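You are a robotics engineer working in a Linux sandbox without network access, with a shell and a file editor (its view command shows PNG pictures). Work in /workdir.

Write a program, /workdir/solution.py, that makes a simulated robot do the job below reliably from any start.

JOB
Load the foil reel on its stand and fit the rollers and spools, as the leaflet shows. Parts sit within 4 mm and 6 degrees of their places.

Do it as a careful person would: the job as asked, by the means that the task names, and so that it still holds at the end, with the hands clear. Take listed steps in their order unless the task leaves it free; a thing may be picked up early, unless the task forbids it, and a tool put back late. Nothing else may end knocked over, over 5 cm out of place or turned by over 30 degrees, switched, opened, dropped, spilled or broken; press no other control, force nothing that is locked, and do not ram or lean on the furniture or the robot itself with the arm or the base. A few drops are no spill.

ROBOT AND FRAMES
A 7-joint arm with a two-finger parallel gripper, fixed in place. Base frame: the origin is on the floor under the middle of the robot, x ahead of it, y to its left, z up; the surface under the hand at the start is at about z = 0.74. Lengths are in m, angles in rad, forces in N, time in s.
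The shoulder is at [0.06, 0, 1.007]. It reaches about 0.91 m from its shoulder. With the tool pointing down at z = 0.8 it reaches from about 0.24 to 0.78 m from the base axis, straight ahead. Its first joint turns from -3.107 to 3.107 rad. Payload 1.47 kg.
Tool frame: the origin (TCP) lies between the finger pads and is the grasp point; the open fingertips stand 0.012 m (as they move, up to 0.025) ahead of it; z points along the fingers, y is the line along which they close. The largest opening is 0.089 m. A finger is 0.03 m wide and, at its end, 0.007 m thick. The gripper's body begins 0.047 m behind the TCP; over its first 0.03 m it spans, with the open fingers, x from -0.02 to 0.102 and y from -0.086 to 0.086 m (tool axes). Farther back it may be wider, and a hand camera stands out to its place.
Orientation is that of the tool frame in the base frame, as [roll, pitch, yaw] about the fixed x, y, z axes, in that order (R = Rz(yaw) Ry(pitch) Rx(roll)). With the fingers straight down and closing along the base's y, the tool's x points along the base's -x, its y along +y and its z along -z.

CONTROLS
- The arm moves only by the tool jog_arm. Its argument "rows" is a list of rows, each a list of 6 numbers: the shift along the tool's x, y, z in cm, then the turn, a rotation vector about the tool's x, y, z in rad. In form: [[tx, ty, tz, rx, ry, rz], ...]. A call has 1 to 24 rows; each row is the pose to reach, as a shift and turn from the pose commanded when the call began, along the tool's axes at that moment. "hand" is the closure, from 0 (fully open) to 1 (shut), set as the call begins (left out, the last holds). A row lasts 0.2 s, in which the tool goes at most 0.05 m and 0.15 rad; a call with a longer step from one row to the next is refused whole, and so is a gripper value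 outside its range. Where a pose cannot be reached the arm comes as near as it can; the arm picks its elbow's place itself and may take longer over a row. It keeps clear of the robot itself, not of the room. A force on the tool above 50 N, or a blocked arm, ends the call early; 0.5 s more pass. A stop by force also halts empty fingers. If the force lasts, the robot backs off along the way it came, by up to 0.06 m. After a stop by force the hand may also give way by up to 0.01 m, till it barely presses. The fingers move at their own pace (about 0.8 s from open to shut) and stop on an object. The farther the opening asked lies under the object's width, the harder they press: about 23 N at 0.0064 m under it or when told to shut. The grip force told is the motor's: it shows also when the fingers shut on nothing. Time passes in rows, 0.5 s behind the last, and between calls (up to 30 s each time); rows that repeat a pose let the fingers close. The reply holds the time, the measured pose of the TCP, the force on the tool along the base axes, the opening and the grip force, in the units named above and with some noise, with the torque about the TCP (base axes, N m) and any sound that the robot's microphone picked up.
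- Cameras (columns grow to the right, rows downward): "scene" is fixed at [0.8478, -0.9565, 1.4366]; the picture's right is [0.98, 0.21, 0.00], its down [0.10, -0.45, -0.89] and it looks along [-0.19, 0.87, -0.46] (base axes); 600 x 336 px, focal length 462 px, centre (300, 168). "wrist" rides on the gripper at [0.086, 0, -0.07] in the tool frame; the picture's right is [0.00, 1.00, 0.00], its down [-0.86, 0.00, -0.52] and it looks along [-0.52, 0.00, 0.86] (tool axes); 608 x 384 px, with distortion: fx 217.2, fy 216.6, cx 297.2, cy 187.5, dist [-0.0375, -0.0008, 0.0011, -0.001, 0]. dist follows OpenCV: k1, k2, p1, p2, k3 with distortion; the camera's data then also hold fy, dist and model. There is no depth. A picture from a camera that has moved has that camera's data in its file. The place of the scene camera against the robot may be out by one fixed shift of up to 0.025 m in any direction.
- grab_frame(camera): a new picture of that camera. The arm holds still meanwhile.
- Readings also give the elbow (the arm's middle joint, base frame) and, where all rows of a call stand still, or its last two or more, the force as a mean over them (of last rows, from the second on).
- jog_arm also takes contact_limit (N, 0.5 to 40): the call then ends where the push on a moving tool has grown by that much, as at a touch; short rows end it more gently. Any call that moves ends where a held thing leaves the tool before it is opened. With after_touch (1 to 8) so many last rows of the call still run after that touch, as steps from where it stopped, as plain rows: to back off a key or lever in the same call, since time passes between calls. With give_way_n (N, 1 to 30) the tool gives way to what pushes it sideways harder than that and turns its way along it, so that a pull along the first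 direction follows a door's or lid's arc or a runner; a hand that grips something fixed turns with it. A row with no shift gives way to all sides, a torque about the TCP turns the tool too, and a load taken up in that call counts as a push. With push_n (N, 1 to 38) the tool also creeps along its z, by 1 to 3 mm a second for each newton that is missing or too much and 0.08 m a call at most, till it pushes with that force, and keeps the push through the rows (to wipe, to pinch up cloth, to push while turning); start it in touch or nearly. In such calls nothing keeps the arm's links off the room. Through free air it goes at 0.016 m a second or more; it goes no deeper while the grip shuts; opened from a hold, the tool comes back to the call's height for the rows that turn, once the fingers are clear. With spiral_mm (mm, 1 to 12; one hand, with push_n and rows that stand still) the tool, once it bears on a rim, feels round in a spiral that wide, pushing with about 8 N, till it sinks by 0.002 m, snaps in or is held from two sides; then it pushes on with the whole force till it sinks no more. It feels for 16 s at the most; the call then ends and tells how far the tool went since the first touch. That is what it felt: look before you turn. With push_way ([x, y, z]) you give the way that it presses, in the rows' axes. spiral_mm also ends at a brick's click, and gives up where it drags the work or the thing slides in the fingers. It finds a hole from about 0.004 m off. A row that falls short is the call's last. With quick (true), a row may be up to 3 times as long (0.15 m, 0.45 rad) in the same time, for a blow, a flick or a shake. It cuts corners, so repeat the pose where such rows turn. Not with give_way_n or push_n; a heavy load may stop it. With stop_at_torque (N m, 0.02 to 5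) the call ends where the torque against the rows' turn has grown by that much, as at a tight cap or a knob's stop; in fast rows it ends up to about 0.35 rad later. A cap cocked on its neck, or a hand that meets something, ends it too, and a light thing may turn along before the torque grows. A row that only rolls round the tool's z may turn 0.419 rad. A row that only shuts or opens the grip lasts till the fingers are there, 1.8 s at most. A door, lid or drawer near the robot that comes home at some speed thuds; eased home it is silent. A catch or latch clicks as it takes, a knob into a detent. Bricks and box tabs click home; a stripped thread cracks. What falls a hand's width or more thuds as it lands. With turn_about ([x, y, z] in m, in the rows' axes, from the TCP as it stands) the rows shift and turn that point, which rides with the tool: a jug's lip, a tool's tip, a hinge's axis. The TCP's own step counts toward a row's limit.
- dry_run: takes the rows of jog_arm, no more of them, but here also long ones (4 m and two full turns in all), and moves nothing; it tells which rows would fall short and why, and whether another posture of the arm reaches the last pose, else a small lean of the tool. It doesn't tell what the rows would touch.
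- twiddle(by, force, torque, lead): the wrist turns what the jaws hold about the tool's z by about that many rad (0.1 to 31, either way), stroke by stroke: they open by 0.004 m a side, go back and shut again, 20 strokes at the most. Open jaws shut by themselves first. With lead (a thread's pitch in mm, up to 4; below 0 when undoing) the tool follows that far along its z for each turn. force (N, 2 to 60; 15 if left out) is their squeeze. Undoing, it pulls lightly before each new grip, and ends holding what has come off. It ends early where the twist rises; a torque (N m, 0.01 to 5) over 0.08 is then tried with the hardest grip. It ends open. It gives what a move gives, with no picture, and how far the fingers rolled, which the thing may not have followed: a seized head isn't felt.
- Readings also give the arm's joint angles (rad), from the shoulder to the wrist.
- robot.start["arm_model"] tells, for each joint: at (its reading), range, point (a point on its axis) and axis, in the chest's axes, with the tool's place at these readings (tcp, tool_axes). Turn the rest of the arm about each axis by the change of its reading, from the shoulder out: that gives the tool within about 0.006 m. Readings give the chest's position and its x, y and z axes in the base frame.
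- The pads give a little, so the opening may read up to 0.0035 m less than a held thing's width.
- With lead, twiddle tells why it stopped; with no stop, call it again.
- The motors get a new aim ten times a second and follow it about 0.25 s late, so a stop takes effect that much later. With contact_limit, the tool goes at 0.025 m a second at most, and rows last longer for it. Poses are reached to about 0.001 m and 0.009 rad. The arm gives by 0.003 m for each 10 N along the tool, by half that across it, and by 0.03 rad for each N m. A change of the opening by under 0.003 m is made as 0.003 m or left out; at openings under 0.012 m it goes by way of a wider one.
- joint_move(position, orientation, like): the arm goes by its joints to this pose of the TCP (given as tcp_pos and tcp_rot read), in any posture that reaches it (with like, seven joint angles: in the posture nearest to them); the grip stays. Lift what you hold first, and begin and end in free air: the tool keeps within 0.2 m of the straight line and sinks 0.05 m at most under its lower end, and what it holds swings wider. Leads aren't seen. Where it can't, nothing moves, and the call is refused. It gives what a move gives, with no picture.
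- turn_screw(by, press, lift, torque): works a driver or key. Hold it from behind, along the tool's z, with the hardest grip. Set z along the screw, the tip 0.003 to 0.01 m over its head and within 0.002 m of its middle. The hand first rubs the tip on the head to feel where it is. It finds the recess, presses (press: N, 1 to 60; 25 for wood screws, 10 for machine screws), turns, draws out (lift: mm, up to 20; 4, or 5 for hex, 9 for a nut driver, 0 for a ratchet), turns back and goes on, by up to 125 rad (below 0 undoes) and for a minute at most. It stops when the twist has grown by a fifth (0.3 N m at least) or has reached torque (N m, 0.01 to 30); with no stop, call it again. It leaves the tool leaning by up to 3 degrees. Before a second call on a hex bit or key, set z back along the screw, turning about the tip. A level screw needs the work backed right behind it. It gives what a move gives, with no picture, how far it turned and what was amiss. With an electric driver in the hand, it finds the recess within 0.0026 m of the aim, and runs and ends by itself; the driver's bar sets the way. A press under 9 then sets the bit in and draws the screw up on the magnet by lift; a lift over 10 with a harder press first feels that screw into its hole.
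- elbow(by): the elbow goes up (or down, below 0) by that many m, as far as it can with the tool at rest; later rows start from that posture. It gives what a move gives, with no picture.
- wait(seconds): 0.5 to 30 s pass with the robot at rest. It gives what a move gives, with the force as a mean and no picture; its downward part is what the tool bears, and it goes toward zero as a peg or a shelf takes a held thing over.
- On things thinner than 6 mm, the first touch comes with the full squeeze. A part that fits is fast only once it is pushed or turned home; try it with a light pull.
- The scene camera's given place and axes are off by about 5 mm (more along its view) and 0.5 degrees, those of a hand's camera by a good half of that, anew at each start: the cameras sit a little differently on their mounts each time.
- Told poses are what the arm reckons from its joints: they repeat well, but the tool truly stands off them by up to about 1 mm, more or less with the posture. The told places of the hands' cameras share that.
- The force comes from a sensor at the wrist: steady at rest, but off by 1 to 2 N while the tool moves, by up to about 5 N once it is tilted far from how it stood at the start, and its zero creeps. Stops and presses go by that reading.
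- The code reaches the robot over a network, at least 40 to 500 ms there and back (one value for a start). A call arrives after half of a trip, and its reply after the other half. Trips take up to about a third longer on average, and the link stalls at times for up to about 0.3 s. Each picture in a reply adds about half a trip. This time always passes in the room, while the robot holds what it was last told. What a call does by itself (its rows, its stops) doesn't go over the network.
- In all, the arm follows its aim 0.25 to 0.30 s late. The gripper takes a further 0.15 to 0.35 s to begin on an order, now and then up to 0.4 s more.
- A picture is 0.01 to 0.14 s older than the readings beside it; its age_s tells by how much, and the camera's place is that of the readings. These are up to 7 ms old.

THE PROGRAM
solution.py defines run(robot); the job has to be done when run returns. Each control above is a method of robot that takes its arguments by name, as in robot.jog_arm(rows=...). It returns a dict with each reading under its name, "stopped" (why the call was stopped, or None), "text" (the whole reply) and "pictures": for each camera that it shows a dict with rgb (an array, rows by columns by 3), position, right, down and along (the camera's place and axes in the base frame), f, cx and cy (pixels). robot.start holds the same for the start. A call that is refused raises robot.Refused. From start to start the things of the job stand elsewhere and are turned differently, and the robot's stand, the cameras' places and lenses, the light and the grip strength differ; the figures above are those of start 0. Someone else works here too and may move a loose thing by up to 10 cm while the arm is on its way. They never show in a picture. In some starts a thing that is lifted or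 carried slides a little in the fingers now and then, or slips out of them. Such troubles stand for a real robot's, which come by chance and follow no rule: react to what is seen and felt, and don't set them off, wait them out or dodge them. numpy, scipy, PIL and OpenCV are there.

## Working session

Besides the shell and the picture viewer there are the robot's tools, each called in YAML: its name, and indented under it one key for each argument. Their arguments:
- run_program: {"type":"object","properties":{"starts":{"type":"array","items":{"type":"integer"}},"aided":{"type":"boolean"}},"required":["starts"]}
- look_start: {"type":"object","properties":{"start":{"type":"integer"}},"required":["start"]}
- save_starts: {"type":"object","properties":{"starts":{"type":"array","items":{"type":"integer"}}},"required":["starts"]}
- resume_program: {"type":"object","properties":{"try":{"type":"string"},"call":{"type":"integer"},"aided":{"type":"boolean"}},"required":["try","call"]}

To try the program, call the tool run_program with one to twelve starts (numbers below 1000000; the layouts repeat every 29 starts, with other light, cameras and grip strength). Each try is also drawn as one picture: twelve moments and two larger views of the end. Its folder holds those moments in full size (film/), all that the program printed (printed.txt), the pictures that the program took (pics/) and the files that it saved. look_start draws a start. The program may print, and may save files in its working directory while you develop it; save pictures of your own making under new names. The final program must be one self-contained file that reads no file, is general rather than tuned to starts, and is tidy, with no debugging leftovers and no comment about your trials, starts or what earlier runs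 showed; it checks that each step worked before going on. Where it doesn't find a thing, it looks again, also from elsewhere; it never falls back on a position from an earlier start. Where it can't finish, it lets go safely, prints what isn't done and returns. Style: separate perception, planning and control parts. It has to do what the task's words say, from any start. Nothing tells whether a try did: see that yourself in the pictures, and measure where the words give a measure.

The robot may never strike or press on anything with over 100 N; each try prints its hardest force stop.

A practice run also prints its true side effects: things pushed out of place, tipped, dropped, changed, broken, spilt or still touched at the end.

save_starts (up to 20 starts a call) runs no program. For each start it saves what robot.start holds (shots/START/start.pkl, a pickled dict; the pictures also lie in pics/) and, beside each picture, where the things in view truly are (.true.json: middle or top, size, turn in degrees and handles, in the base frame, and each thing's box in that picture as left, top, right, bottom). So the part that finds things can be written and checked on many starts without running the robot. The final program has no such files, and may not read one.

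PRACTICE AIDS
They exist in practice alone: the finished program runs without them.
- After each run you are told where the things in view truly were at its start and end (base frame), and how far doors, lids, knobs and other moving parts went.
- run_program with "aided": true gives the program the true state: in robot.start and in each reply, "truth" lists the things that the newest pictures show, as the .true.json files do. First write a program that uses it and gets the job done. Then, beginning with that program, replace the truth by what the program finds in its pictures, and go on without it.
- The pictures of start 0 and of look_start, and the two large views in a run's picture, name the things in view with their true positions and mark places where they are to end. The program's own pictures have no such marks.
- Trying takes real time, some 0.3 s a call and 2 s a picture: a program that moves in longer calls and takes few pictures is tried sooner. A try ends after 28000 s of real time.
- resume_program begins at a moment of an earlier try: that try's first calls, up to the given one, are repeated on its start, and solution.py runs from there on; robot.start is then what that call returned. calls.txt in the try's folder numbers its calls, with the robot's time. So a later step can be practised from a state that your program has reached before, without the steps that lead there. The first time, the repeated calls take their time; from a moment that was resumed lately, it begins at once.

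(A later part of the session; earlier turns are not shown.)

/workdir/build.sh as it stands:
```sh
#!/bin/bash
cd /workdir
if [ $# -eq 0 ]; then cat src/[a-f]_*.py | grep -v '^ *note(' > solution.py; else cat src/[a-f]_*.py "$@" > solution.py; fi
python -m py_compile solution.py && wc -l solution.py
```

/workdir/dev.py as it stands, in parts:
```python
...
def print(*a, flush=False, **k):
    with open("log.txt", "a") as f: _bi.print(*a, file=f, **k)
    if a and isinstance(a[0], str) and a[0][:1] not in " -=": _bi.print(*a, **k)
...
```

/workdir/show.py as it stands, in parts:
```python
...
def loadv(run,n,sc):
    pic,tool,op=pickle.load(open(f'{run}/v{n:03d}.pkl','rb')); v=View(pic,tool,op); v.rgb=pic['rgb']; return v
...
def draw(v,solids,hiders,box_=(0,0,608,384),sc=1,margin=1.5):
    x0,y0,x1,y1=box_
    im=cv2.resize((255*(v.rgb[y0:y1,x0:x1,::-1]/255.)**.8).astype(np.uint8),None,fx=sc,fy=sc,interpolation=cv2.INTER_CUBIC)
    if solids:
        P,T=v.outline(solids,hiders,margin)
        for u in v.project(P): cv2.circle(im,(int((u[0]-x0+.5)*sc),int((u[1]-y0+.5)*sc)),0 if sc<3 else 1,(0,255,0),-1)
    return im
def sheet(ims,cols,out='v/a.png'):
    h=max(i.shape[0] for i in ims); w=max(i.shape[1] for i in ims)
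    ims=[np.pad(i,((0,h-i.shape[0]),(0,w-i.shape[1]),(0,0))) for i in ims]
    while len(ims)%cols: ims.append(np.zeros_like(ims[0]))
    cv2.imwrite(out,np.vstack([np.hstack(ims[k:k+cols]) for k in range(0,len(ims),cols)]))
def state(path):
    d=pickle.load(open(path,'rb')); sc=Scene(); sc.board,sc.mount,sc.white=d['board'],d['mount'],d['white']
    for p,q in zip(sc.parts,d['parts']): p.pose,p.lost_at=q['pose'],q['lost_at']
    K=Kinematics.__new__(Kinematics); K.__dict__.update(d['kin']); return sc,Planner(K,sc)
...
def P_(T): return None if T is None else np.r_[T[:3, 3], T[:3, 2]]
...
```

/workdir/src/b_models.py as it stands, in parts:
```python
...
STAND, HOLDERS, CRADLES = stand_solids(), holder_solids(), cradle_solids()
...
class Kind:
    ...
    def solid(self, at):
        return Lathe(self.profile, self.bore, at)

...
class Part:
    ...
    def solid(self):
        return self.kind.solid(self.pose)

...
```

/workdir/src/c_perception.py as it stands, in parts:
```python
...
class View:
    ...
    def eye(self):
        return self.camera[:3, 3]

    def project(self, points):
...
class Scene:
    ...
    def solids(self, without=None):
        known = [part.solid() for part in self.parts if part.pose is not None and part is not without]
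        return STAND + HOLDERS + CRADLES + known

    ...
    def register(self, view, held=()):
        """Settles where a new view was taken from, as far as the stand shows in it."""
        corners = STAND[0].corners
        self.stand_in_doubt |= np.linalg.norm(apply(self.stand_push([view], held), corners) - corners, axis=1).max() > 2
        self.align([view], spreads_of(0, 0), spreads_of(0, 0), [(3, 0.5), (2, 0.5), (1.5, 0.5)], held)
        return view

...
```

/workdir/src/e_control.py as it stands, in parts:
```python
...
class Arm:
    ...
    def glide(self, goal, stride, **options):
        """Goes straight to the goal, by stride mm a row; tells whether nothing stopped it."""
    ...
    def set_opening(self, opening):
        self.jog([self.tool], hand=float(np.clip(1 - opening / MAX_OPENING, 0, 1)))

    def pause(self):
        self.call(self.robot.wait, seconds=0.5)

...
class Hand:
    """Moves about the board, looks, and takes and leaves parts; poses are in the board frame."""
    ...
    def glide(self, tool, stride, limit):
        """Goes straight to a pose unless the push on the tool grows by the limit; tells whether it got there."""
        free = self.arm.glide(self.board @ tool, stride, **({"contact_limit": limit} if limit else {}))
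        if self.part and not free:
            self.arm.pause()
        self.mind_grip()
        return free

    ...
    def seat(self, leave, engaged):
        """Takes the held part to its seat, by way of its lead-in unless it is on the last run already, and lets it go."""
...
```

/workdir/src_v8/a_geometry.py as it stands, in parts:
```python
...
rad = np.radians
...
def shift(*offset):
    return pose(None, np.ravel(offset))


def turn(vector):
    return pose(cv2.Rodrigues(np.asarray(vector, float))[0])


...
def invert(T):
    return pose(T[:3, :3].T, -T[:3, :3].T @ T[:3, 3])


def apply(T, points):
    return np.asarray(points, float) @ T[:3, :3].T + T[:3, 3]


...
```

run_program:
  starts: [217,218,219,220,221,222,223,224,225,226,227,228]

```text
start 217: the program ran to its end; ended at 1017 s after 429 calls; force stops 0; side effects: none; picture: runs/038_start217/film.png
truly, at the start (base frame, m): cork brake disc middle [0.306, 0.328, 0.782], turned 45.0 degrees; core cone middle [0.406, 0.47, 0.806], turned 101.0 degrees; core cone middle [0.697, -0.039, 0.806], turned 169.0 degrees; narrow foil reel middle [0.313, 0.56, 0.812], turned 45.0 degrees; brass collar middle [0.619, 0.018, 0.771], turned 45.0 degrees; lock pin middle [0.769, 0.212, 0.761], turned 102.0 degrees; guide roller middle [0.237, 0.464, 0.763], turned -135.0 degrees; edge spool middle [0.803, -0.09, 0.752], turned -134.0 degrees; guide roller middle [0.191, 0.418, 0.763], turned -135.0 degrees; edge spool middle [0.591, 0.071, 0.767], turned -133.0 degrees
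truly, at the end (base frame, m): cork brake disc middle [0.487, 0.404, 0.846], turned -135.0 degrees; core cone middle [0.515, 0.375, 0.846], turned 44.0 degrees; core cone middle [0.57, 0.321, 0.847], turned -135.0 degrees; narrow foil reel middle [0.543, 0.348, 0.846], turned 43.0 degrees; brass collar middle [0.602, 0.289, 0.847], turned 45.0 degrees; lock pin middle [0.611, 0.28, 0.857], turned 137.0 degrees; guide roller middle [0.479, 0.284, 0.792], turned 45.0 degrees; edge spool middle [0.461, 0.182, 0.779], turned 129.0 degrees; guide roller middle [0.448, 0.253, 0.792], turned -135.0 degrees; edge spool middle [0.378, 0.265, 0.779], turned 122.0 degrees; reel stand middle [0.502, 0.29, 0.816], turned -45.0 degrees; reel parts board middle [0.509, 0.269, 0.759], turned -45.0 degrees; reel stand leaflet middle [0.826, 0.375, 0.873], turned -45.0 degrees
lock pin: it slipped out of the fingers.
All parts are in their places.

start 218: the program ran to its end; ended at 893 s after 404 calls; force stops 0; side effects: none; picture: runs/038_start218/film.png
truly, at the start (base frame, m): cork brake disc middle [0.341, 0.364, 0.782], turned 45.0 degrees; core cone middle [0.442, 0.506, 0.806], turned 100.0 degrees; core cone middle [0.732, -0.004, 0.806], turned 170.0 degrees; narrow foil reel middle [0.348, 0.596, 0.812], turned 45.0 degrees; brass collar middle [0.654, 0.053, 0.771], turned 45.0 degrees; lock pin middle [0.831, 0.111, 0.761], turned 155.0 degrees; guide roller middle [0.273, 0.499, 0.763], turned -135.0 degrees; edge spool middle [0.651, 0.11, 0.767], turned 111.0 degrees; guide roller middle [0.227, 0.453, 0.763], turned -135.0 degrees; edge spool middle [0.672, 0.206, 0.767], turned -62.0 degrees
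truly, at the end (base frame, m): cork brake disc middle [0.522, 0.439, 0.847], turned 45.0 degrees; core cone middle [0.551, 0.411, 0.846], turned -59.0 degrees; core cone middle [0.605, 0.356, 0.846], turned -23.0 degrees; narrow foil reel middle [0.578, 0.383, 0.845], turned 24.0 degrees; brass collar middle [0.637, 0.325, 0.847], turned 45.0 degrees; lock pin middle [0.646, 0.316, 0.857], turned -177.0 degrees; guide roller middle [0.516, 0.319, 0.792], turned 45.0 degrees; edge spool middle [0.414, 0.301, 0.779], turned 14.0 degrees; guide roller middle [0.483, 0.288, 0.792], turned -135.0 degrees; edge spool middle [0.496, 0.218, 0.779], turned -160.0 degrees; reel stand middle [0.537, 0.325, 0.816], turned -45.0 degrees; reel parts board middle [0.544, 0.304, 0.759], turned -45.0 degrees; reel stand leaflet middle [0.913, 0.365, 0.873], turned -39.0 degrees
All parts are in their places.

start 219: the program ran to its end; ended at 863 s after 392 calls; force stops 0; side effects: none; picture: runs/038_start219/film.png
truly, at the start (base frame, m): cork brake disc middle [0.341, 0.293, 0.782], turned 45.0 degrees; core cone middle [0.442, 0.435, 0.806], turned 101.0 degrees; core cone middle [0.732, -0.075, 0.806], turned 169.0 degrees; narrow foil reel middle [0.348, 0.525, 0.812], turned 45.0 degrees; brass collar middle [0.654, -0.018, 0.771], turned 45.0 degrees; lock pin middle [0.717, 0.16, 0.761], turned 108.0 degrees; guide roller middle [0.273, 0.428, 0.763], turned -135.0 degrees; edge spool middle [0.811, 0.129, 0.767], turned 139.0 degrees; guide roller middle [0.227, 0.382, 0.763], turned -135.0 degrees; edge spool middle [0.745, 0.037, 0.767], turned -139.0 degrees; reel stand middle [0.537, 0.255, 0.816], turned -45.0 degrees; reel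 parts board middle [0.544, 0.233, 0.759], turned -45.0 degrees
truly, at the end (base frame, m): cork brake disc middle [0.522, 0.368, 0.846], turned 45.0 degrees; core cone middle [0.551, 0.34, 0.846], turned -10.0 degrees; core cone middle [0.606, 0.285, 0.846], turned 17.0 degrees; narrow foil reel middle [0.578, 0.313, 0.845], turned -80.0 degrees; brass collar middle [0.637, 0.254, 0.847], turned 45.0 degrees; lock pin middle [0.646, 0.245, 0.857], turned 179.0 degrees; guide roller middle [0.516, 0.247, 0.792], turned 45.0 degrees; edge spool middle [0.496, 0.147, 0.779], turned 25.0 degrees; guide roller middle [0.483, 0.217, 0.792], turned -135.0 degrees; edge spool middle [0.413, 0.23, 0.779], turned -108.0 degrees; reel stand middle [0.537, 0.255, 0.816], turned -45.0 degrees; reel parts board middle [0.544, 0.233, 0.759], turned -45.0 degrees; reel stand leaflet middle [0.866, 0.349, 0.873], turned -45.0 degrees
All parts are in their places.

start 220: the program ran to its end; ended at 1309 s after 496 calls; force stops 0; side effects: none; picture: runs/038_start220/film.png
truly, at the start (base frame, m): cork brake disc middle [0.27, 0.364, 0.782], turned 45.0 degrees; core cone middle [0.371, 0.506, 0.806], turned 100.0 degrees; core cone middle [0.661, -0.004, 0.806], turned 170.0 degrees; narrow foil reel middle [0.278, 0.596, 0.812], turned 45.0 degrees; brass collar middle [0.583, 0.053, 0.771], turned 45.0 degrees; lock pin middle [0.686, 0.092, 0.761], turned -15.0 degrees; guide roller middle [0.202, 0.499, 0.763], turned -135.0 degrees; edge spool middle [0.745, 0.151, 0.767], turned 90.0 degrees; guide roller middle [0.156, 0.453, 0.763], turned -135.0 degrees; edge spool middle [0.791, 0.037, 0.767], turned -16.0 degrees; reel stand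 middle [0.467, 0.325, 0.816], turned -45.0 degrees; reel parts board middle [0.474, 0.304, 0.759], turned -45.0 degrees; reel stand leaflet middle [0.824, 0.379, 0.873], turned -42.0 degrees
truly, at the end (base frame, m): cork brake disc middle [0.452, 0.439, 0.846], turned 45.0 degrees; core cone middle [0.48, 0.411, 0.846], turned -7.0 degrees; core cone middle [0.535, 0.356, 0.846], turned -16.0 degrees; narrow foil reel middle [0.508, 0.384, 0.845], turned -135.0 degrees; brass collar middle [0.566, 0.325, 0.847], turned 45.0 degrees; lock pin middle [0.576, 0.316, 0.857], turned -137.0 degrees; guide roller middle [0.444, 0.32, 0.792], turned 45.0 degrees; edge spool middle [0.343, 0.301, 0.779], turned -13.0 degrees; guide roller middle [0.412, 0.288, 0.792], turned -135.0 degrees; edge spool middle [0.426, 0.218, 0.779], turned -82.0 degrees; reel stand middle [0.467, 0.326, 0.816], turned -45.0 degrees; reel parts board middle [0.474, 0.304, 0.759], turned -45.0 degrees; reel stand leaflet middle [0.824, 0.379, 0.873], turned -42.0 degrees
stand followed [-0.01  0.74  0.   -0.    0.   -0.  ]
stand followed [-0.03  0.11  0.   -0.    0.   -0.02]
foil reel: it slipped out of the fingers.
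stand followed [-0.15 -0.1   0.   -0.    0.    0.  ]
stand followed [-0.23  0.33  0.   -0.    0.    0.06]
brass collar: it slipped out of the fingers.
All parts are in their places.

start 221: the program ran to its end; ended at 1007 s after 421 calls; force stops 0; side effects: none; picture: runs/038_start221/film.png
truly, at the start (base frame, m): cork brake disc middle [0.235, 0.328, 0.782], turned 45.0 degrees; core cone middle [0.336, 0.47, 0.806], turned 100.0 degrees; core cone middle [0.626, -0.039, 0.806], turned 170.0 degrees; narrow foil reel middle [0.242, 0.56, 0.812], turned 45.0 degrees; brass collar middle [0.548, 0.018, 0.771], turned 45.0 degrees; lock pin middle [0.722, 0.2, 0.761], turned -28.0 degrees; guide roller middle [0.167, 0.464, 0.763], turned -135.0 degrees; edge spool middle [0.625, 0.198, 0.767], turned 117.0 degrees; guide roller middle [0.121, 0.418, 0.763], turned -135.0 degrees; edge spool middle [0.852, 0.039, 0.755], turned 94.0 degrees; reel stand middle [0.431, 0.29, 0.816], turned -45.0 degrees
truly, at the end (base frame, m): cork brake disc middle [0.416, 0.404, 0.846], turned -134.0 degrees; core cone middle [0.445, 0.375, 0.846], turned -118.0 degrees; core cone middle [0.499, 0.321, 0.847], turned -135.0 degrees; narrow foil reel middle [0.472, 0.348, 0.846], turned -106.0 degrees; brass collar middle [0.531, 0.289, 0.847], turned 45.0 degrees; lock pin middle [0.54, 0.28, 0.857], turned -134.0 degrees; guide roller middle [0.409, 0.285, 0.792], turned 45.0 degrees; edge spool middle [0.308, 0.265, 0.779], turned -137.0 degrees; guide roller middle [0.377, 0.253, 0.792], turned -135.0 degrees; edge spool middle [0.39, 0.183, 0.779], turned 6.0 degrees; reel stand middle [0.431, 0.29, 0.816], turned -45.0 degrees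; reel parts board middle [0.438, 0.269, 0.759], turned -45.0 degrees; reel stand leaflet middle [0.787, 0.368, 0.873], turned -36.0 degrees
guide roller: it slipped out of the fingers.
All parts are in their places.

start 222: the program ran to its end; ended at 1194 s after 510 calls; force stops 0; side effects: none; picture: runs/038_start222/film.png
truly, at the start (base frame, m): cork brake disc middle [0.306, 0.399, 0.782], turned 45.0 degrees; core cone middle [0.406, 0.541, 0.806], turned 99.0 degrees; core cone middle [0.697, 0.032, 0.806], turned 171.0 degrees; narrow foil reel middle [0.313, 0.631, 0.812], turned 45.0 degrees; brass collar middle [0.619, 0.088, 0.771], turned 45.0 degrees; lock pin middle [0.656, 0.184, 0.761], turned 176.0 degrees; guide roller middle [0.237, 0.534, 0.763], turned -135.0 degrees; edge spool middle [0.848, 0.135, 0.767], turned -82.0 degrees; guide roller middle [0.191, 0.488, 0.763], turned -135.0 degrees; edge spool middle [0.582, 0.189, 0.767], turned 56.0 degrees
truly, at the end (base frame, m): cork brake disc middle [0.486, 0.475, 0.847], turned -135.0 degrees; core cone middle [0.515, 0.447, 0.846], turned -11.0 degrees; core cone middle [0.57, 0.392, 0.846], turned 17.0 degrees; narrow foil reel middle [0.542, 0.42, 0.845], turned -87.0 degrees; brass collar middle [0.601, 0.361, 0.847], turned 45.0 degrees; lock pin middle [0.611, 0.352, 0.857], turned -153.0 degrees; guide roller middle [0.479, 0.356, 0.792], turned 45.0 degrees; edge spool middle [0.378, 0.337, 0.779], turned 143.0 degrees; guide roller middle [0.447, 0.324, 0.792], turned -135.0 degrees; edge spool middle [0.461, 0.254, 0.779], turned 78.0 degrees; reel stand middle [0.501, 0.362, 0.816], turned -45.0 degrees; reel parts board middle [0.509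, 0.34, 0.759], turned -45.0 degrees; reel stand leaflet middle [0.903, 0.418, 0.873], turned -54.0 degrees
cork brake disc: it slipped out of the fingers.
stand followed [-0.54 -0.23  0.   -0.    0.    0.04]
lock pin: it slipped out of the fingers.
All parts are in their places.

start 223: the program ran to its end; ended at 1354 s after 634 calls; force stops 0; side effects: none; picture: runs/038_start223/film.png
truly, at the start (base frame, m): cork brake disc middle [0.27, 0.364, 0.782], turned 45.0 degrees; core cone middle [0.371, 0.506, 0.806], turned 101.0 degrees; core cone middle [0.661, -0.004, 0.806], turned 169.0 degrees; narrow foil reel middle [0.278, 0.596, 0.812], turned 45.0 degrees; brass collar middle [0.583, 0.053, 0.771], turned 45.0 degrees; lock pin middle [0.62, 0.173, 0.761], turned 63.0 degrees; guide roller middle [0.202, 0.499, 0.763], turned -135.0 degrees; edge spool middle [0.806, -0.036, 0.752], turned -138.0 degrees; guide roller middle [0.156, 0.453, 0.763], turned -135.0 degrees; edge spool middle [0.665, 0.194, 0.767], turned -177.0 degrees; reel stand middle [0.467, 0.325, 0.816], turned -45.0 degrees; reel parts board middle [0.474, 0.304, 0.759], turned -45.0 degrees
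truly, at the end (base frame, m): cork brake disc middle [0.451, 0.44, 0.846], turned 45.0 degrees; core cone middle [0.479, 0.411, 0.846], turned 45.0 degrees; core cone middle [0.534, 0.357, 0.846], turned 41.0 degrees; narrow foil reel middle [0.507, 0.384, 0.845], turned 45.0 degrees; brass collar middle [0.566, 0.326, 0.847], turned 46.0 degrees; lock pin middle [0.576, 0.317, 0.857], turned -129.0 degrees; guide roller middle [0.445, 0.32, 0.792], turned 45.0 degrees; edge spool middle [0.343, 0.301, 0.779], turned 97.0 degrees; guide roller middle [0.412, 0.289, 0.792], turned -135.0 degrees; edge spool middle [0.426, 0.218, 0.779], turned -121.0 degrees; reel stand middle [0.466, 0.326, 0.816], turned -45.0 degrees; reel parts board middle [0.474, 0.304, 0.759], turned -45.0 degrees; reel stand leaflet middle [0.851, 0.363, 0.873], turned -38.0 degrees
stand followed [-0.19  1.26  0.   -0.    0.    0.01]
stand followed [ 0.08  0.31  0.   -0.    0.    0.  ]
stand followed [-0.01 -0.38 -0.   -0.    0.   -0.04]
stand followed [-0.77  0.65 -0.   -0.    0.    0.45]
stand followed [-0.04 -0.28  0.   -0.    0.   -0.04]
stand followed [-0.09  0.27 -0.   -0.    0.    0.  ]
All parts are in their places.

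start 224: the program ran to its end; ended at 911 s after 404 calls; force stops 0; side effects: none; picture: runs/038_start224/film.png
truly, at the start (base frame, m): cork brake disc middle [0.412, 0.364, 0.782], turned 45.0 degrees; core cone middle [0.512, 0.506, 0.806], turned 101.0 degrees; core cone middle [0.803, -0.004, 0.806], turned 169.0 degrees; narrow foil reel middle [0.419, 0.596, 0.812], turned 45.0 degrees; brass collar middle [0.725, 0.053, 0.771], turned 45.0 degrees; lock pin middle [0.853, 0.129, 0.761], turned -121.0 degrees; guide roller middle [0.343, 0.499, 0.763], turned -135.0 degrees; edge spool middle [0.701, 0.165, 0.767], turned -159.0 degrees; guide roller middle [0.297, 0.453, 0.763], turned -135.0 degrees; edge spool middle [0.75, 0.135, 0.767], turned -28.0 degrees
truly, at the end (base frame, m): cork brake disc middle [0.593, 0.441, 0.847], turned 45.0 degrees; core cone middle [0.622, 0.412, 0.847], turned 45.0 degrees; core cone middle [0.677, 0.358, 0.846], turned -135.0 degrees; narrow foil reel middle [0.649, 0.385, 0.846], turned 45.0 degrees; brass collar middle [0.708, 0.327, 0.847], turned 45.0 degrees; lock pin middle [0.718, 0.318, 0.857], turned 171.0 degrees; guide roller middle [0.586, 0.321, 0.792], turned 46.0 degrees; edge spool middle [0.568, 0.219, 0.779], turned 122.0 degrees; guide roller middle [0.556, 0.288, 0.792], turned -135.0 degrees; edge spool middle [0.485, 0.301, 0.779], turned 30.0 degrees; reel stand middle [0.609, 0.327, 0.816], turned -45.0 degrees; reel parts board middle [0.615, 0.304, 0.759], turned -45.0 degrees; reel stand leaflet middle [1.0, 0.416, 0.873], turned -53.0 degrees
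stand followed [-0.97  1.66  0.   -0.    0.    0.46]
guide roller: it slipped out of the fingers.
All parts are in their places.

start 225: the program ran to its end; ended at 907 s after 396 calls; force stops 0; side effects: none; picture: runs/038_start225/film.png
truly, at the start (base frame, m): cork brake disc middle [0.27, 0.364, 0.782], turned 45.0 degrees; core cone middle [0.371, 0.506, 0.806], turned 99.0 degrees; core cone middle [0.661, -0.004, 0.806], turned 171.0 degrees; narrow foil reel middle [0.278, 0.596, 0.812], turned 45.0 degrees; brass collar middle [0.583, 0.053, 0.771], turned 45.0 degrees; lock pin middle [0.687, 0.105, 0.761], turned -63.0 degrees; guide roller middle [0.202, 0.499, 0.763], turned -135.0 degrees; edge spool middle [0.706, 0.267, 0.767], turned -32.0 degrees; guide roller middle [0.156, 0.453, 0.763], turned -135.0 degrees; edge spool middle [0.727, -0.055, 0.767], turned -74.0 degrees
truly, at the end (base frame, m): cork brake disc middle [0.451, 0.441, 0.846], turned 46.0 degrees; core cone middle [0.48, 0.413, 0.847], turned -134.0 degrees; core cone middle [0.535, 0.359, 0.847], turned 46.0 degrees; narrow foil reel middle [0.508, 0.386, 0.845], turned -134.0 degrees; brass collar middle [0.567, 0.328, 0.847], turned 46.0 degrees; lock pin middle [0.576, 0.319, 0.857], turned -115.0 degrees; guide roller middle [0.445, 0.321, 0.792], turned 45.0 degrees; edge spool middle [0.428, 0.219, 0.779], turned -103.0 degrees; guide roller middle [0.415, 0.288, 0.792], turned -134.0 degrees; edge spool middle [0.344, 0.301, 0.779], turned -57.0 degrees; reel stand middle [0.467, 0.327, 0.816], turned -44.0 degrees; reel parts board middle [0.474, 0.304, 0.759], turned -45.0 degrees; reel stand leaflet middle [0.84, 0.419, 0.873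], turned -51.0 degrees
stand followed [-0.28  1.95  0.   -0.    0.    0.73]
lock pin: it has moved.
All parts are in their places.

start 226: the program ran to its end; ended at 1032 s after 393 calls; force stops 0; side effects: none; picture: runs/038_start226/film.png
truly, at the start (base frame, m): cork brake disc middle [0.341, 0.222, 0.782], turned 45.0 degrees; core cone middle [0.442, 0.364, 0.806], turned 99.0 degrees; core cone middle [0.732, -0.145, 0.806], turned 171.0 degrees; narrow foil reel middle [0.348, 0.454, 0.812], turned 45.0 degrees; brass collar middle [0.654, -0.088, 0.771], turned 45.0 degrees; lock pin middle [0.696, 0.1, 0.761], turned 141.0 degrees; guide roller middle [0.273, 0.358, 0.763], turned -135.0 degrees; edge spool middle [0.895, -0.105, 0.767], turned -72.0 degrees; guide roller middle [0.227, 0.312, 0.763], turned -135.0 degrees; edge spool middle [0.878, -0.152, 0.755], turned 122.0 degrees; reel stand middle [0.537, 0.184, 0.816], turned -45.0 degrees; reel parts board middle [0.544, 0.163, 0.759], turned -45.0 degrees
truly, at the end (base frame, m): cork brake disc middle [0.522, 0.298, 0.847], turned 45.0 degrees; core cone middle [0.551, 0.269, 0.846], turned -60.0 degrees; core cone middle [0.605, 0.215, 0.846], turned -21.0 degrees; narrow foil reel middle [0.578, 0.242, 0.845], turned -124.0 degrees; brass collar middle [0.637, 0.183, 0.847], turned 45.0 degrees; lock pin middle [0.646, 0.174, 0.857], turned -169.0 degrees; guide roller middle [0.514, 0.178, 0.792], turned 45.0 degrees; edge spool middle [0.413, 0.159, 0.779], turned -44.0 degrees; guide roller middle [0.483, 0.146, 0.792], turned -135.0 degrees; edge spool middle [0.496, 0.076, 0.779], turned -137.0 degrees; reel stand middle [0.537, 0.184, 0.816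], turned -45.0 degrees; reel parts board middle [0.544, 0.163, 0.759], turned -45.0 degrees; reel stand leaflet middle [0.933, 0.218, 0.873], turned -44.0 degrees
stand followed [ 0.15  0.01 -0.   -0.    0.    0.03]
lock pin: it is not where it was.
All parts are in their places.

start 227: the program ran to its end; ended at 1193 s after 540 calls; force stops 0; side effects: none; picture: runs/038_start227/film.png
truly, at the start (base frame, m): cork brake disc middle [0.376, 0.328, 0.782], turned 45.0 degrees; core cone middle [0.477, 0.47, 0.806], turned 99.0 degrees; core cone middle [0.767, -0.039, 0.806], turned 171.0 degrees; narrow foil reel middle [0.384, 0.56, 0.812], turned 45.0 degrees; brass collar middle [0.689, 0.018, 0.771], turned 45.0 degrees; lock pin middle [0.676, 0.137, 0.761], turned -165.0 degrees; guide roller middle [0.308, 0.464, 0.763], turned -135.0 degrees; edge spool middle [0.93, -0.048, 0.752], turned -129.0 degrees; guide roller middle [0.262, 0.418, 0.763], turned -135.0 degrees; edge spool middle [0.776, 0.25, 0.767], turned 11.0 degrees; reel stand middle [0.573, 0.29, 0.816], turned -45.0 degrees; reel parts board middle [0.58, 0.269, 0.759], turned -45.0 degrees
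truly, at the end (base frame, m): cork brake disc middle [0.557, 0.404, 0.846], turned 45.0 degrees; core cone middle [0.586, 0.375, 0.846], turned 30.0 degrees; core cone middle [0.641, 0.321, 0.846], turned 45.0 degrees; narrow foil reel middle [0.614, 0.348, 0.845], turned 48.0 degrees; brass collar middle [0.672, 0.29, 0.847], turned 45.0 degrees; lock pin middle [0.682, 0.28, 0.857], turned 162.0 degrees; guide roller middle [0.551, 0.284, 0.792], turned -135.0 degrees; edge spool middle [0.449, 0.265, 0.779], turned -131.0 degrees; guide roller middle [0.518, 0.253, 0.792], turned -135.0 degrees; edge spool middle [0.532, 0.183, 0.779], turned -79.0 degrees; reel stand middle [0.573, 0.29, 0.816], turned -45.0 degrees; reel parts board middle [0.58, 0.269, 0.759], turned -45.0 degrees; reel stand leaflet middle [0.926, 0.389, 0.873], turned -42.0 degrees
core cone: it slipped out of the fingers.
guide roller: it slipped out of the fingers.
guide roller: it slipped out of the fingers.
edge spool: it is not where it was.
All parts are in their places.

start 228: the program ran to its end; ended at 1328 s after 473 calls; force stops 1, the hardest at 50 N; side effects: none; picture: runs/038_start228/film.png
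truly, at the start (base frame, m): cork brake disc middle [0.27, 0.293, 0.782], turned 45.0 degrees; core cone middle [0.371, 0.435, 0.806], turned 101.0 degrees; core cone middle [0.661, -0.075, 0.806], turned 169.0 degrees; narrow foil reel middle [0.278, 0.525, 0.812], turned 45.0 degrees; brass collar middle [0.583, -0.018, 0.771], turned 45.0 degrees; lock pin middle [0.799, 0.035, 0.761], turned 61.0 degrees; guide roller middle [0.202, 0.428, 0.763], turned -135.0 degrees; edge spool middle [0.864, -0.018, 0.755], turned -149.0 degrees; guide roller middle [0.156, 0.382, 0.763], turned -135.0 degrees; edge spool middle [0.783, 0.112, 0.767], turned -78.0 degrees; reel parts board middle [0.474, 0.233, 0.759], turned -45.0 degrees
truly, at the end (base frame, m): cork brake disc middle [0.453, 0.369, 0.846], turned 45.0 degrees; core cone middle [0.482, 0.34, 0.846], turned -114.0 degrees; core cone middle [0.536, 0.286, 0.847], turned -135.0 degrees; narrow foil reel middle [0.509, 0.313, 0.846], turned 37.0 degrees; brass collar middle [0.567, 0.254, 0.847], turned 45.0 degrees; lock pin middle [0.577, 0.245, 0.857], turned -123.0 degrees; guide roller middle [0.446, 0.249, 0.792], turned 45.0 degrees; edge spool middle [0.344, 0.231, 0.779], turned 133.0 degrees; guide roller middle [0.415, 0.217, 0.792], turned -135.0 degrees; edge spool middle [0.426, 0.148, 0.779], turned -141.0 degrees; reel stand middle [0.468, 0.255, 0.816], turned -45.0 degrees; reel parts board middle [0.474, 0.233, 0.759], turned -45.0 degrees; reel stand leaflet middle [0.856, 0.332, 0.873], turned -55.0 degrees
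foil reel: it slipped out of the fingers.
foil reel: it slipped out of the fingers.
All parts are in their places.
```

```bash
cd /workdir && for s in 224 225; do echo "=== $s"; awk '/stand followed/{exit} {print}' runs/038_start$s/log.txt | grep -v "register\|check\|trace\|opening\|fit_held\|gripped" | cut -c1-130 | tail -42; done
```

```text
=== 224
    insert left=7.96 free=True push=[ 0.21  0.92 -0.8 ] beside=[ 0.   -0.56  0.23]
    insert left=0.32 free=True push=[ 5.37  3.96 -1.19] beside=[ 0.   -0.71  0.13]
  view 14 t=233
    confirm errors=[0.11 0.12 0.11] seated=True
-- call 89 t=233: foil reel
  view 15 t=242
== foil reel 0.6s G0.2 w26.1 [ 28.03 -57.62  37.88  -0.68   0.27  -0.68] take z[-0.68  0.73  0.06] x[-0.68 -0.66  0.31] c1.2 leave
  view 16 t=256
  view 17 t=286
    held d=[ 2.46  0.04  2.84 -1.12 -1.28  0.61] agree=0.76 t=1.38
  view 18 t=289
    held d=[ 0.52 -0.07  0.35 -0.01 -0.    0.01] agree=0.75 t=1.28
  view 19 t=298
    held d=[-0.17 -0.04  0.04 -0.04 -0.05  0.02] agree=0.4 t=1.71
    insert left=43.82 free=True push=[-0.   -0.14  0.2 ] beside=[0.   0.02 0.36]
    insert left=29.75 free=True push=[ 0.14 -0.42  0.1 ] beside=[ 0.   -0.47 -0.37]
    insert left=16.31 free=True push=[ 0.07 -0.21  0.5 ] beside=[0.   0.09 0.21]
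    insert left=7.47 free=True push=[-0.14 -0.57  0.3 ] beside=[ 0.    0.31 -0.41]
    insert left=0.4 free=True push=[5.3  0.07 0.11] beside=[ 0.   -0.82  0.18]
  view 20 t=330
    confirm errors=[0.17 1.11 0.03] seated=True
-- call 129 t=330: core cone
  view 21 t=341
== core cone 0.8s G1.2 w36.0 [-32.5    0.    17.76  -1.     0.     0.  ] take z[ 0.01  0.34 -0.94] x[ 1.   -0.02  0.  ] c0.3 leave
  view 22 t=350
  view 23 t=369
    held d=[-0.12  0.41  0.16  0.    0.63  0.36] agree=0.6 t=0.12
    insert left=106.69 free=True push=[ 0.35  0.21 -0.1 ] beside=[ 0.   -0.01 -0.13]
    insert left=93.33 free=True push=[ 0.5  -0.07 -0.4 ] beside=[0.   0.18 0.44]
    insert left=78.76 free=True push=[0.21 0.07 0.  ] beside=[ 0.   -0.54  0.11]
    insert left=33.72 free=True push=[ 0.71 -0.56 -0.5 ] beside=[0.   0.34 0.03]
    insert left=8.19 free=True push=[ 0.64  0.07 -0.5 ] beside=[ 0.   -0.18 -0.32]
    STOP stopped in row 21: the force on the tool changed by as much as was ask [-0.2, -1.6, -0.8]
    insert left=-0.66 free=False push=[ 0.92 -0.78  1.7 ] beside=[ 0.   -0.69  6.46]
  view 24 t=407
  view 25 t=412
  view 26 t=419
    confirm errors=[2.64 0.85 0.19] seated=True
-- call 167 t=419: brass collar
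  view 27 t=430
  view 28 t=435
  view 29 t=438
=== 225
  view 14 t=237
    confirm errors=[0.38 0.05 0.18] seated=True
-- call 92 t=237: foil reel
  view 15 t=246
== foil reel 0.6s G0.2 w26.1 [ 28.03 -57.62  37.88  -0.68   0.27  -0.68] take z[-0.68  0.73  0.06] x[-0.68 -0.66  0.31] c1.2 leave
  view 16 t=263
  view 17 t=294
    held d=[ 3.13 -0.08  1.49 -2.13 -0.4   1.96] agree=0.73 t=1.29
  view 18 t=297
    held d=[ 0.07  0.7   0.36  0.03  0.1  -0.  ] agree=0.58 t=1.29
  view 19 t=306
    held d=[-0.18 -0.31 -0.09 -0.06 -0.07  0.04] agree=0.49 t=1.44
    insert left=42.68 free=True push=[-0.   0.  -0.2] beside=[0.   0.44 0.08]
    insert left=29.46 free=True push=[-0.07 -0.07  0.2 ] beside=[ 0.   -0.48  0.28]
    insert left=15.18 free=True push=[-0.07 -0.35 -0.5 ] beside=[ 0.    0.51 -0.2 ]
    insert left=8.39 free=True push=[-0.   0.  -0.3] beside=[ 0.   -0.05 -0.2 ]
    insert left=0.4 free=True push=[ 5.16 -0.07 -0.2 ] beside=[ 0.   -0.83  0.6 ]
  view 20 t=338
  view 21 t=349
    confirm errors=[1.53 1.54 2.48] seated=True
-- call 141 t=349: core cone
    swing [ 0.2   0.08  0.    2.25 -0.97  0.58  2.82] [ 0.35  0.08 -0.15  2.25 -0.95  0.56  2.81] [ 0.08 -0.11 -0.03 -0.05 -0.17 -
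    swing [ 0.2   0.08  0.    2.25 -0.97  0.58  2.82] [ 0.35  0.08 -0.15  2.25 -0.95  0.56  2.8 ] [ 0.06 -0.05  0.05 -0.17 -0.07 -
  view 22 t=355
== core cone 0.8s G1.2 w36.0 [-32.5    0.    17.76  -1.     0.     0.  ] take z[ 0.01 -0.   -1.  ] x[ 1.   -0.02  0.01] c0.2 leave
  view 23 t=364
  view 24 t=383
    held d=[ 0.09 -0.37  1.82 -0.    3.14 -0.16] agree=0.62 t=0.11
  view 25 t=384
    held d=[-0.    0.09  0.06 -0.    0.18 -0.04] agree=0.59 t=0.11
    insert left=106.67 free=True push=[0.07 0.64 0.3 ] beside=[ 0.    0.33 -0.19]
    insert left=93.03 free=True push=[0.21 0.49 0.4 ] beside=[0.   0.4  0.02]
    insert left=79.17 free=True push=[0.14 0.56 0.3 ] beside=[0.   0.11 0.32]
    insert left=35.96 free=True push=[4.74 2.33 1.21] beside=[ 0.   -0.25 -0.27]
    insert left=6.12 free=True push=[1.84 2.26 0.81] beside=[ 0.   -0.26 -0.06]
    insert left=0.25 free=True push=[6.43 0.35 0.7 ] beside=[ 0.   -0.19 -0.15]
  view 26 t=421
    confirm errors=[0.42 1.56 0.84] seated=True
-- call 174 t=421: brass collar
  view 27 t=426
  view 28 t=433
  view 29 t=437
```

```bash
cd /workdir && grep -v "register\|check\|fit_held" runs/038_start228/log.txt | grep -B32 -A8 "passed its limit" | cut -c1-200
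```

```text
    opening 42.1 -> 41.9 F=0.0
  view 32 t=547
    opening 0.0 -> 25.3 F=23.8
    gripped opening=25.3 force=[-0.1  0.   0.1] q=[-0.14  0.72  0.05  1.97  1.75  1.52  2.32]
  view 33 t=566
    held d=[ 1.02 -1.08  0.33 -0.44 -0.19  0.37] agree=0.79 t=1.21
  view 34 t=576
    held d=[-0.82 -0.11 -0.57  0.25  0.17 -0.18] agree=0.72 t=1.38
    insert left=44.15 free=True push=[-0.21 -0.35  0.  ] beside=[ 0.    0.92 -0.34]
    insert left=29.86 free=True push=[-0.35  0.07  0.2 ] beside=[ 0.   -0.48  0.27]
    insert left=16.22 free=True push=[-0.   -0.14  0.  ] beside=[ 0.   -0.25  0.28]
    insert left=8.15 free=True push=[ 0.14 -0.    0.2 ] beside=[ 0.    0.18 -0.12]
    insert left=0.24 free=True push=[ 6.15 -0.08  0.9 ] beside=[ 0.   -0.38  0.79]
    opening 32.1 -> 31.7 F=0.1
  view 35 t=612
  view 36 t=622
    confirm errors=[1.54 1.42 1.15] seated=True
-- call 200 t=622: core cone
  view 37 t=626
== core cone 0.8s G1.2 w36.0 [-32.5    0.    17.76  -1.     0.     0.  ] take z[ 0. -0. -1.] x[ 1.   -0.02  0.  ] c0.2 leave z[-0.  0. -1.] x[ 1.  0. -0.] c0.2
    opening 52.0 -> 51.5 F=0.1
  view 38 t=637
    opening 0.0 -> 35.5 F=23.7
    gripped opening=35.5 force=[-0.5 -0.1 -0.2] q=[-0.15  0.69 -0.01  1.48  0.01  0.96  0.64]
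    trace True 19 [ 0.23  0.56  0.05  1.58 -0.03  1.01  1.08] [-0.3   0.77 -0.58 -0.13 -0.33  0.02] zmax 112.0
  view 39 t=660
    held d=[-0.58  0.19 -0.81  0.   -0.05 -0.05] agree=0.13 t=38.14
    insert left=106.23 free=True push=[ 0.28 -0.42 -0.1 ] beside=[ 0.  -0.7  0.2]
    insert left=92.02 free=True push=[0.64 0.35 1.6 ] beside=[ 0.   -0.05  0.34]
    insert left=78.8 free=True push=[ 0.14 -0.14 -0.3 ] beside=[ 0.   -0.38  0.27]
    insert left=35.17 free=True push=[ 4.03 -0.36 -1.31] beside=[0.   0.16 0.48]
    insert left=6.04 free=True push=[ 2.05 -0.92  0.49] beside=[0.   0.34 1.15]
    STOP stopped in row 15: the force on the tool passed its limit at 50 N (the [-0.9, -1.4, 3.1]
    insert left=-0.95 free=False push=[ 0.58 -1.42  5.1 ] beside=[0.   1.41 4.27]
    opening 42.0 -> 41.9 F=0.2
  view 40 t=730
    confirm errors=[0.47 2.84 3.2 ] seated=True
-- call 229 t=730: brass collar
  view 41 t=741
== brass collar 1.0s G0.0 w38.0 [ 0.    0.   17.58 -1.    0.    0.  ] take z[-0.  0. -1.] x[-1.    0.01  0.  ] c0.0 leave z[ 0. -0. -1.] x[-1. -0. -0.] c1.3
    opening 54.0 -> 54.1 F=0.0
```

```bash
cd /workdir && cat > t57.py <<'EOF'
import sys,re,glob,numpy as np,collections
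cnt=collections.Counter()
for run in sorted(glob.glob('runs/02[5-9]_*')+glob.glob('runs/03[028]_*')):
    try: L=open(run+'/log.txt').read().split('-- call ')[1:]
    except: continue
    seen_reel=False
    for blk in L:
        name=blk.split('\n')[0].split(': ')[1]
        if name=='foil reel': seen_reel=True
        if name=='core cone': name+='2' if seen_reel else '1'
        if name not in('core cone1','core cone2','foil reel','brass collar','cork brake disc'): continue
        ins=re.findall(r'insert left=(\S+) free=(\S+) push=\[([^\]]*)\] beside=\[([^\]]*)\]',blk); conf=re.findall(r'confirm errors=\[([^\]]*)',blk)
        if not ins: continue
        cnt[name]+=1; why=[]
        prev=None
        for l,f,p,b in ins:
            b=np.array(b.split(),float)
            if prev is not None and np.linalg.norm(b-prev)>2.2 and float(l)<20: why.append(f"left {l} {f[0]} p[{' '.join(p.split())}] b{b[1:]}")
            prev=b
        tail=blk[blk.rfind('insert left'):]
        if 'STOP' in tail and float(ins[-1][0])<3: why.append('stop after: '+re.findall(r'STOP stopped in (row \d+)',tail)[0])
        if why: print(run[5:],name,why,'conf',conf[-1] if conf else None)
print(cnt)
EOF
python t57.py | cut -c1-220
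```

```text
025_start152 core cone2 ['left 0.59 F p[-2.18 0.07 3.61] b[-0.42  3.39]'] conf -0.02  2.2   2.57
025_start162 core cone2 ['left 1.74 F p[-2.19 -1.49 0.8] b[-0.08  4.54]'] conf 1.99 2.21 2.51
029_start189 core cone2 ['left 0.06 T p[6.08 -0.01 5.2] b[0.21 4.69]'] conf -0.32  1.97  2.51
030_start205 foil reel ['left 14.73 T p[-0.07 -0.07 0.2] b[-0.44 -1.08]'] conf 0.3  1.85 0.05
032_start209 core cone2 ['stop after: row 3'] conf 1.34 0.33 0.24
032_start214 core cone2 ['stop after: row 11'] conf 0.39 0.1  0.38
038_start218 foil reel ['left 7.43 T p[0.07 0.07 0.1] b[ 0.25 -1.03]'] conf 0.25 1.89 0.01
038_start222 core cone2 ['left 1.42 F p[-1.84 -4.39 1.18] b[0.89 6.92]'] conf 5.09 0.31 0.14
038_start224 core cone2 ['left -0.66 F p[0.92 -0.78 1.7] b[-0.69  6.46]'] conf 2.64 0.85 0.19
038_start228 core cone2 ['left -0.95 F p[0.58 -1.42 5.1] b[1.41 4.27]'] conf 0.47 2.84 3.2 
Counter({'cork brake disc': 70, 'foil reel': 70, 'brass collar': 70, 'core cone1': 69, 'core cone2': 68})
```

```bash
cd /workdir && export OMP_NUM_THREADS=1 && cat > t58.py <<'EOF'
from show import *
run='runs/038_start228'; sc,pl=state(run+'/state229.pkl'); ims=[]
for p in sc.parts[:4]: print(p.kind.name,P_(p.pose))
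for p in sc.parts[:4]: p.pose=p.seat
for n in (40,43):
    v=sc.register(loadv(run,n,sc)); c=v.project(sc.parts[3].seat[:3,3]).astype(int); x0=int(np.clip(c[0]-130,0,348)); y0=int(np.clip(c[1]-110,0,164))
    ims.append(draw(v,STAND+[p.solid() for p in sc.parts[:4]],sc.solids(),(x0,y0,x0+260,y0+220),2))
sheet(ims,2)
EOF
python t58.py; grep "final\|confirm" runs/038_start228/log.txt | cut -c1-80 | head -24
```

```text
cork brake disc [-109.51   80.09   94.87    1.      0.01   -0.01]
core cone [-70.67  80.24  94.94   1.    -0.     0.  ]
foil reel [-30.76  79.97  93.62   1.    -0.02   0.  ]
core cone [ 6.67 80.32 97.84 -1.    0.   -0.06]
    confirm errors=[1.79 0.25 0.69] seated=True
    confirm errors=[0.13 0.08 0.17] seated=True
    confirm errors=[1.54 1.42 1.15] seated=True
    confirm errors=[0.47 2.84 3.2 ] seated=True
    confirm errors=[0.33 0.43 0.55] seated=True
    confirm errors=[0.67 0.5  0.36] seated=True
    confirm errors=[-0.79  1.43  0.59] seated=True
    confirm errors=[0.72 0.43 0.04] seated=True
    confirm errors=[0.91 0.14 0.43] seated=True
    confirm errors=[1.47 0.92 0.63] seated=True
    final cork brake disc errors=[0.04 0.52 0.79]
    final core cone errors=[0.69 0.82 0.25]
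    final foil reel errors=[0.12 1.1  0.2 ]
    final core cone errors=[1.02 0.96 0.29]
    final brass collar errors=[0.42 0.76 0.89]
    final lock pin errors=[0.35 1.06 1.25]
    final guide roller errors=[0.2  0.74 0.26]
    final guide roller errors=[0.2  1.4  0.36]
    final edge spool errors=[0.08 0.47 0.57]
    final edge spool errors=[0.   0.13 0.5 ]
```

View /workdir/v/a.png

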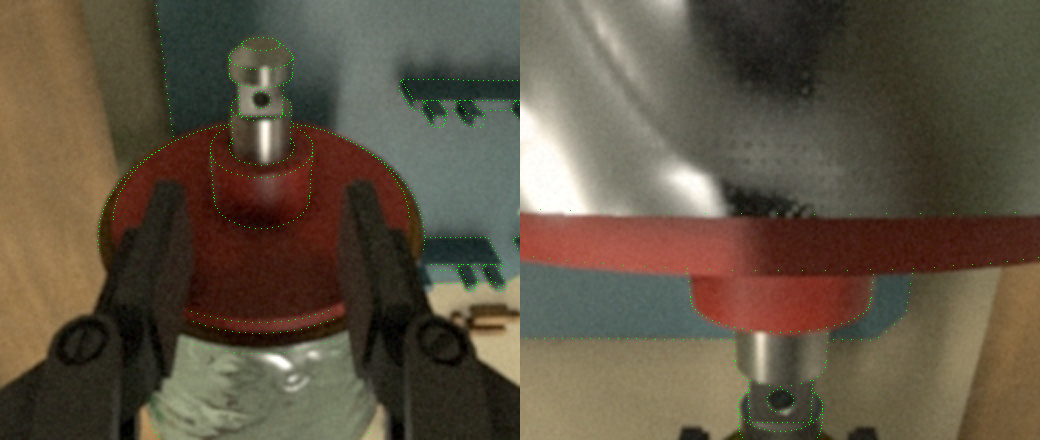

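```bash
cd /workdir && grep "^-- call" runs/030_start198/log.txt | head -5; grep -h "^== core cone" runs/03[08]_*/log.txt | sed 's/take.*leave/leave/; s/^== core cone [0-9.]*s//' | awk '{$NF=""; print}' | sed 's/-0\. /0. /g; s/-0\.\]/0.]/g' | sort | uniq -c | sort -rn | head -12
cat > exp1.py <<'EOF'


_ins = Hand.insert
def _insx(self, home):
    r = _ins(self, home)
    part = self.part
    if part is not self.scene.parts[3]: return r
    R = np.random.default_rng(1); axis = shift(part.seat[:3, 3]); grip = shift(apply(part.seat, [0, 0, -30]))
    conds = {"usual": home, "lean15": grip @ turn(rad(15) * Y) @ invert(grip) @ shift(1 * X) @ home}
    for name in ("usual", "lean15", "usual", "lean15"):
        h = conds[name]; events = 0
        def regrip(spin):
            self.arm.set_opening(50); self.arm.glide(self.board @ shift(2 * X) @ self.tool, 1)
            self.arm.glide(self.board @ spin @ shift(2 * X) @ h, 2); self.arm.glide(self.board @ spin @ h, 1); self.arm.set_opening(0); self.arm.pause()
        regrip(np.eye(4))
        for k in range(22):
            spin = axis @ turn(rad(R.uniform(-12, 12)) * X) @ invert(axis); c = shift(0, *R.normal(0, 0.3, 2))
            self.arm.glide(self.board @ shift(7 * X) @ c @ spin @ h, 2)
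            free = self.arm.glide(self.board @ shift(-4 * X) @ c @ spin @ h, 0.6, contact_limit=12)
            d = (self.tool - spin @ h)[:3, 3]; f = self.arm.force @ self.board[:3, :3]
            bad = not free or abs(d[2]) > 2
            print("  exp", name, k, free, d, f, "EVENT" if bad else "", (self.arm.reading["stopped"] or "")[:60])
            if bad:
                events += 1; regrip(spin)
                self.arm.glide(self.board @ shift(-4 * X) @ spin @ h, 0.6, contact_limit=6); regrip(spin)
        print("cond", name, events)
    raise _Abort
Hand.insert = _insx
EOF
./build.sh dev.py exp1.py
```

```text
-- call 18 t=46: cork brake disc
-- call 54 t=158: core cone
-- call 87 t=251: foil reel
-- call 128 t=348: core cone
-- call 158 t=422: brass collar
     21 G1.3 w74.6 [15.05 0. 10.66 -1. 0. 0. ] leave z[ 0. 0. -1.] x[-1. 0. 0.] 
     20 G1.2 w36.0 [-32.5 0. 17.76 -1. 0. 0. ] leave z[0. 0. -1.] x[ 1. 0. 0.] 
      5 G1.2 w36.0 [-32.5 0. 17.76 -1. 0. 0. ] leave z[0. 0.17 -0.98] x[ 1. 0. 0.] 
      3 G1.3 w74.6 [15.05 0. 10.66 -1. 0. 0. ] leave z[ 0. 0.17 -0.98] x[-1. 0. 0.] 
      1 G1.2 w36.0 [-32.5 0. 17.76 -1. 0. 0. ] leave z[0. 0.34 -0.94] x[ 1. 0. 0.] 
2477 solution.py
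```

```bash
cd /workdir && echo /workdir/runs/030_start198/state128.pkl > resume.txt
```

```text
(no output)
```

resume_program:
  try: "030_start198"
  call: 128

```text
start 198: the program ran to its end; ended at 871 s after 240 calls; force stops 1, the hardest at 50 N; side effects: reel cone is still touched; picture: runs/039_start198/film.png
truly, at the start (base frame, m): cork brake disc middle [0.376, 0.328, 0.782], turned 45.0 degrees; core cone middle [0.477, 0.47, 0.806], turned 99.0 degrees; core cone middle [0.767, -0.039, 0.806], turned 171.0 degrees; narrow foil reel middle [0.384, 0.56, 0.812], turned 45.0 degrees; brass collar middle [0.689, 0.018, 0.771], turned 45.0 degrees; lock pin middle [0.676, 0.137, 0.761], turned -165.0 degrees; guide roller middle [0.308, 0.464, 0.763], turned -135.0 degrees; edge spool middle [0.93, -0.048, 0.752], turned -129.0 degrees; guide roller middle [0.262, 0.418, 0.763], turned -135.0 degrees; edge spool middle [0.776, 0.25, 0.767], turned 11.0 degrees; reel stand middle [0.573, 0.29, 0.816], turned -45.0 degrees
truly, at the end (base frame, m): core cone middle [0.642, 0.321, 0.847], turned -137.0 degrees; narrow foil reel middle [0.615, 0.348, 0.845], turned 44.0 degrees; brass collar middle [0.69, 0.019, 0.771], turned 45.0 degrees; lock pin middle [0.677, 0.139, 0.761], turned -165.0 degrees; guide roller middle [0.308, 0.465, 0.763], turned -135.0 degrees; edge spool middle [0.93, -0.048, 0.752], turned -129.0 degrees; guide roller middle [0.262, 0.419, 0.763], turned -135.0 degrees; edge spool middle [0.777, 0.251, 0.767], turned 11.0 degrees; reel stand middle [0.572, 0.292, 0.816], turned -45.0 degrees; reel parts board middle [0.58, 0.27, 0.759], turned -45.0 degrees; reel stand leaflet middle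 [0.926, 0.389, 0.873], turned -42.0 degrees
cond usual 1
cond lean15 0
cond usual 0
cond lean15 0
DEV ABORT
```

```bash
cd /workdir && grep "  exp" runs/039_start198/log.txt | awk 'NR<=26 || NR%6==0' | cut -c1-130
```

```text
  exp usual 0 True [ 0.33 -0.19 -0.21] [ 5.66 -1.26 -0.4 ]  
  exp usual 1 True [ 0.48  0.29 -0.26] [ 2.83 -2.68 -0.8 ]  
  exp usual 2 True [ 0.62 -0.05  0.07] [ 2.41 -2.68 -1.3 ]  
  exp usual 3 True [ 0.82 -0.19  0.37] [ 3.19 -4.17 -0.31]  
  exp usual 4 True [0.68 0.17 0.26] [ 2.2  -4.31 -0.01]  
  exp usual 5 True [ 0.47 -0.21 -0.07] [ 3.33 -1.76 -1.2 ]  
  exp usual 6 True [0.25 0.04 0.13] [ 2.97 -1.98  0.4 ]  
  exp usual 7 True [0.4  0.07 0.04] [ 2.84 -3.67 -0.3 ]  
  exp usual 8 True [ 0.27 -0.11  0.07] [ 4.6   0.94 -4.19]  
  exp usual 9 True [ 0.33 -0.17  0.24] [ 5.59  0.08 -1.59]  
  exp usual 10 True [ 0.47 -0.43  0.14] [ 3.46  1.77 -0.29]  
  exp usual 11 True [ 0.19 -0.68  0.01] [ 5.52  0.3  -3.79]  
  exp usual 12 True [ 0.61 -0.34  0.21] [ 5.44  1.93 -3.19]  
  exp usual 13 True [ 0.69 -0.4   0.05] [ 4.38  5.53 -4.48]  
  exp usual 14 True [ 0.33 -0.44 -0.07] [ 2.26  2.69 -1.49]  
  exp usual 15 True [ 0.19 -0.62  0.09] [ 5.44  1.78 -2.09]  
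  exp usual 16 True [0.62 0.03 0.15] [ 4.11 -0.83 -2.9 ]  
  exp usual 17 True [0.25 0.09 0.23] [ 4.04 -2.47 -0.6 ]  
  exp usual 18 True [ 0.18 -0.13 -0.05] [ 2.97 -0.28 -0.7 ]  
  exp usual 19 True [-0.23 -1.94 -1.13] [ 5.87  0.51 -3.39]  
  exp usual 20 True [ 0.32 -0.29  3.68] [ 2.13 -8.07  4.88] EVENT 
  exp usual 21 True [-1.5  -0.13 -1.02] [ 3.05 -3.03 -0.2 ]  
  exp lean15 0 True [ 1.65 -0.99 -0.58] [ 3.05 -6.15 -0.11]  
  exp lean15 1 True [ 1.85 -0.53  0.09] [  3.77 -12.09   1.28]  
  exp lean15 2 True [ 2.07 -0.52 -0.31] [  3.63 -14.07   1.57]  
  exp lean15 3 True [ 2.14 -0.4  -0.43] [  4.84 -15.41   1.17]  
  exp lean15 7 True [ 1.43  0.2  -0.25] [  0.73 -14.56  -0.63]  
  exp lean15 13 True [1.78 0.18 0.5 ] [ 2.7  -3.38 -4.4 ]  
  exp lean15 19 True [1.43 0.01 0.01] [ 1.92 -5.87  0.19]  
  exp usual 3 True [2.02 0.19 0.33] [3.45 9.13 1.12]  
  exp usual 9 True [ 1.32  0.01 -0.21] [3.88 4.74 4.41]  
  exp usual 15 True [ 1.19 -0.11 -0.5 ] [3.66 5.52 1.72]  
  exp usual 21 True [-0.94 -0.32 -0.25] [ 5.73  1.78 -1.69]  
  exp lean15 5 True [ 1.15 -0.12  0.08] [ 2.2  -4.17 -1.01]  
  exp lean15 11 True [ 2.28  0.4  -0.49] [ 4.46 -3.74  1.9 ]  
  exp lean15 17 True [ 0.43 -0.09  0.11] [5.79 5.24 1.02]  
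```

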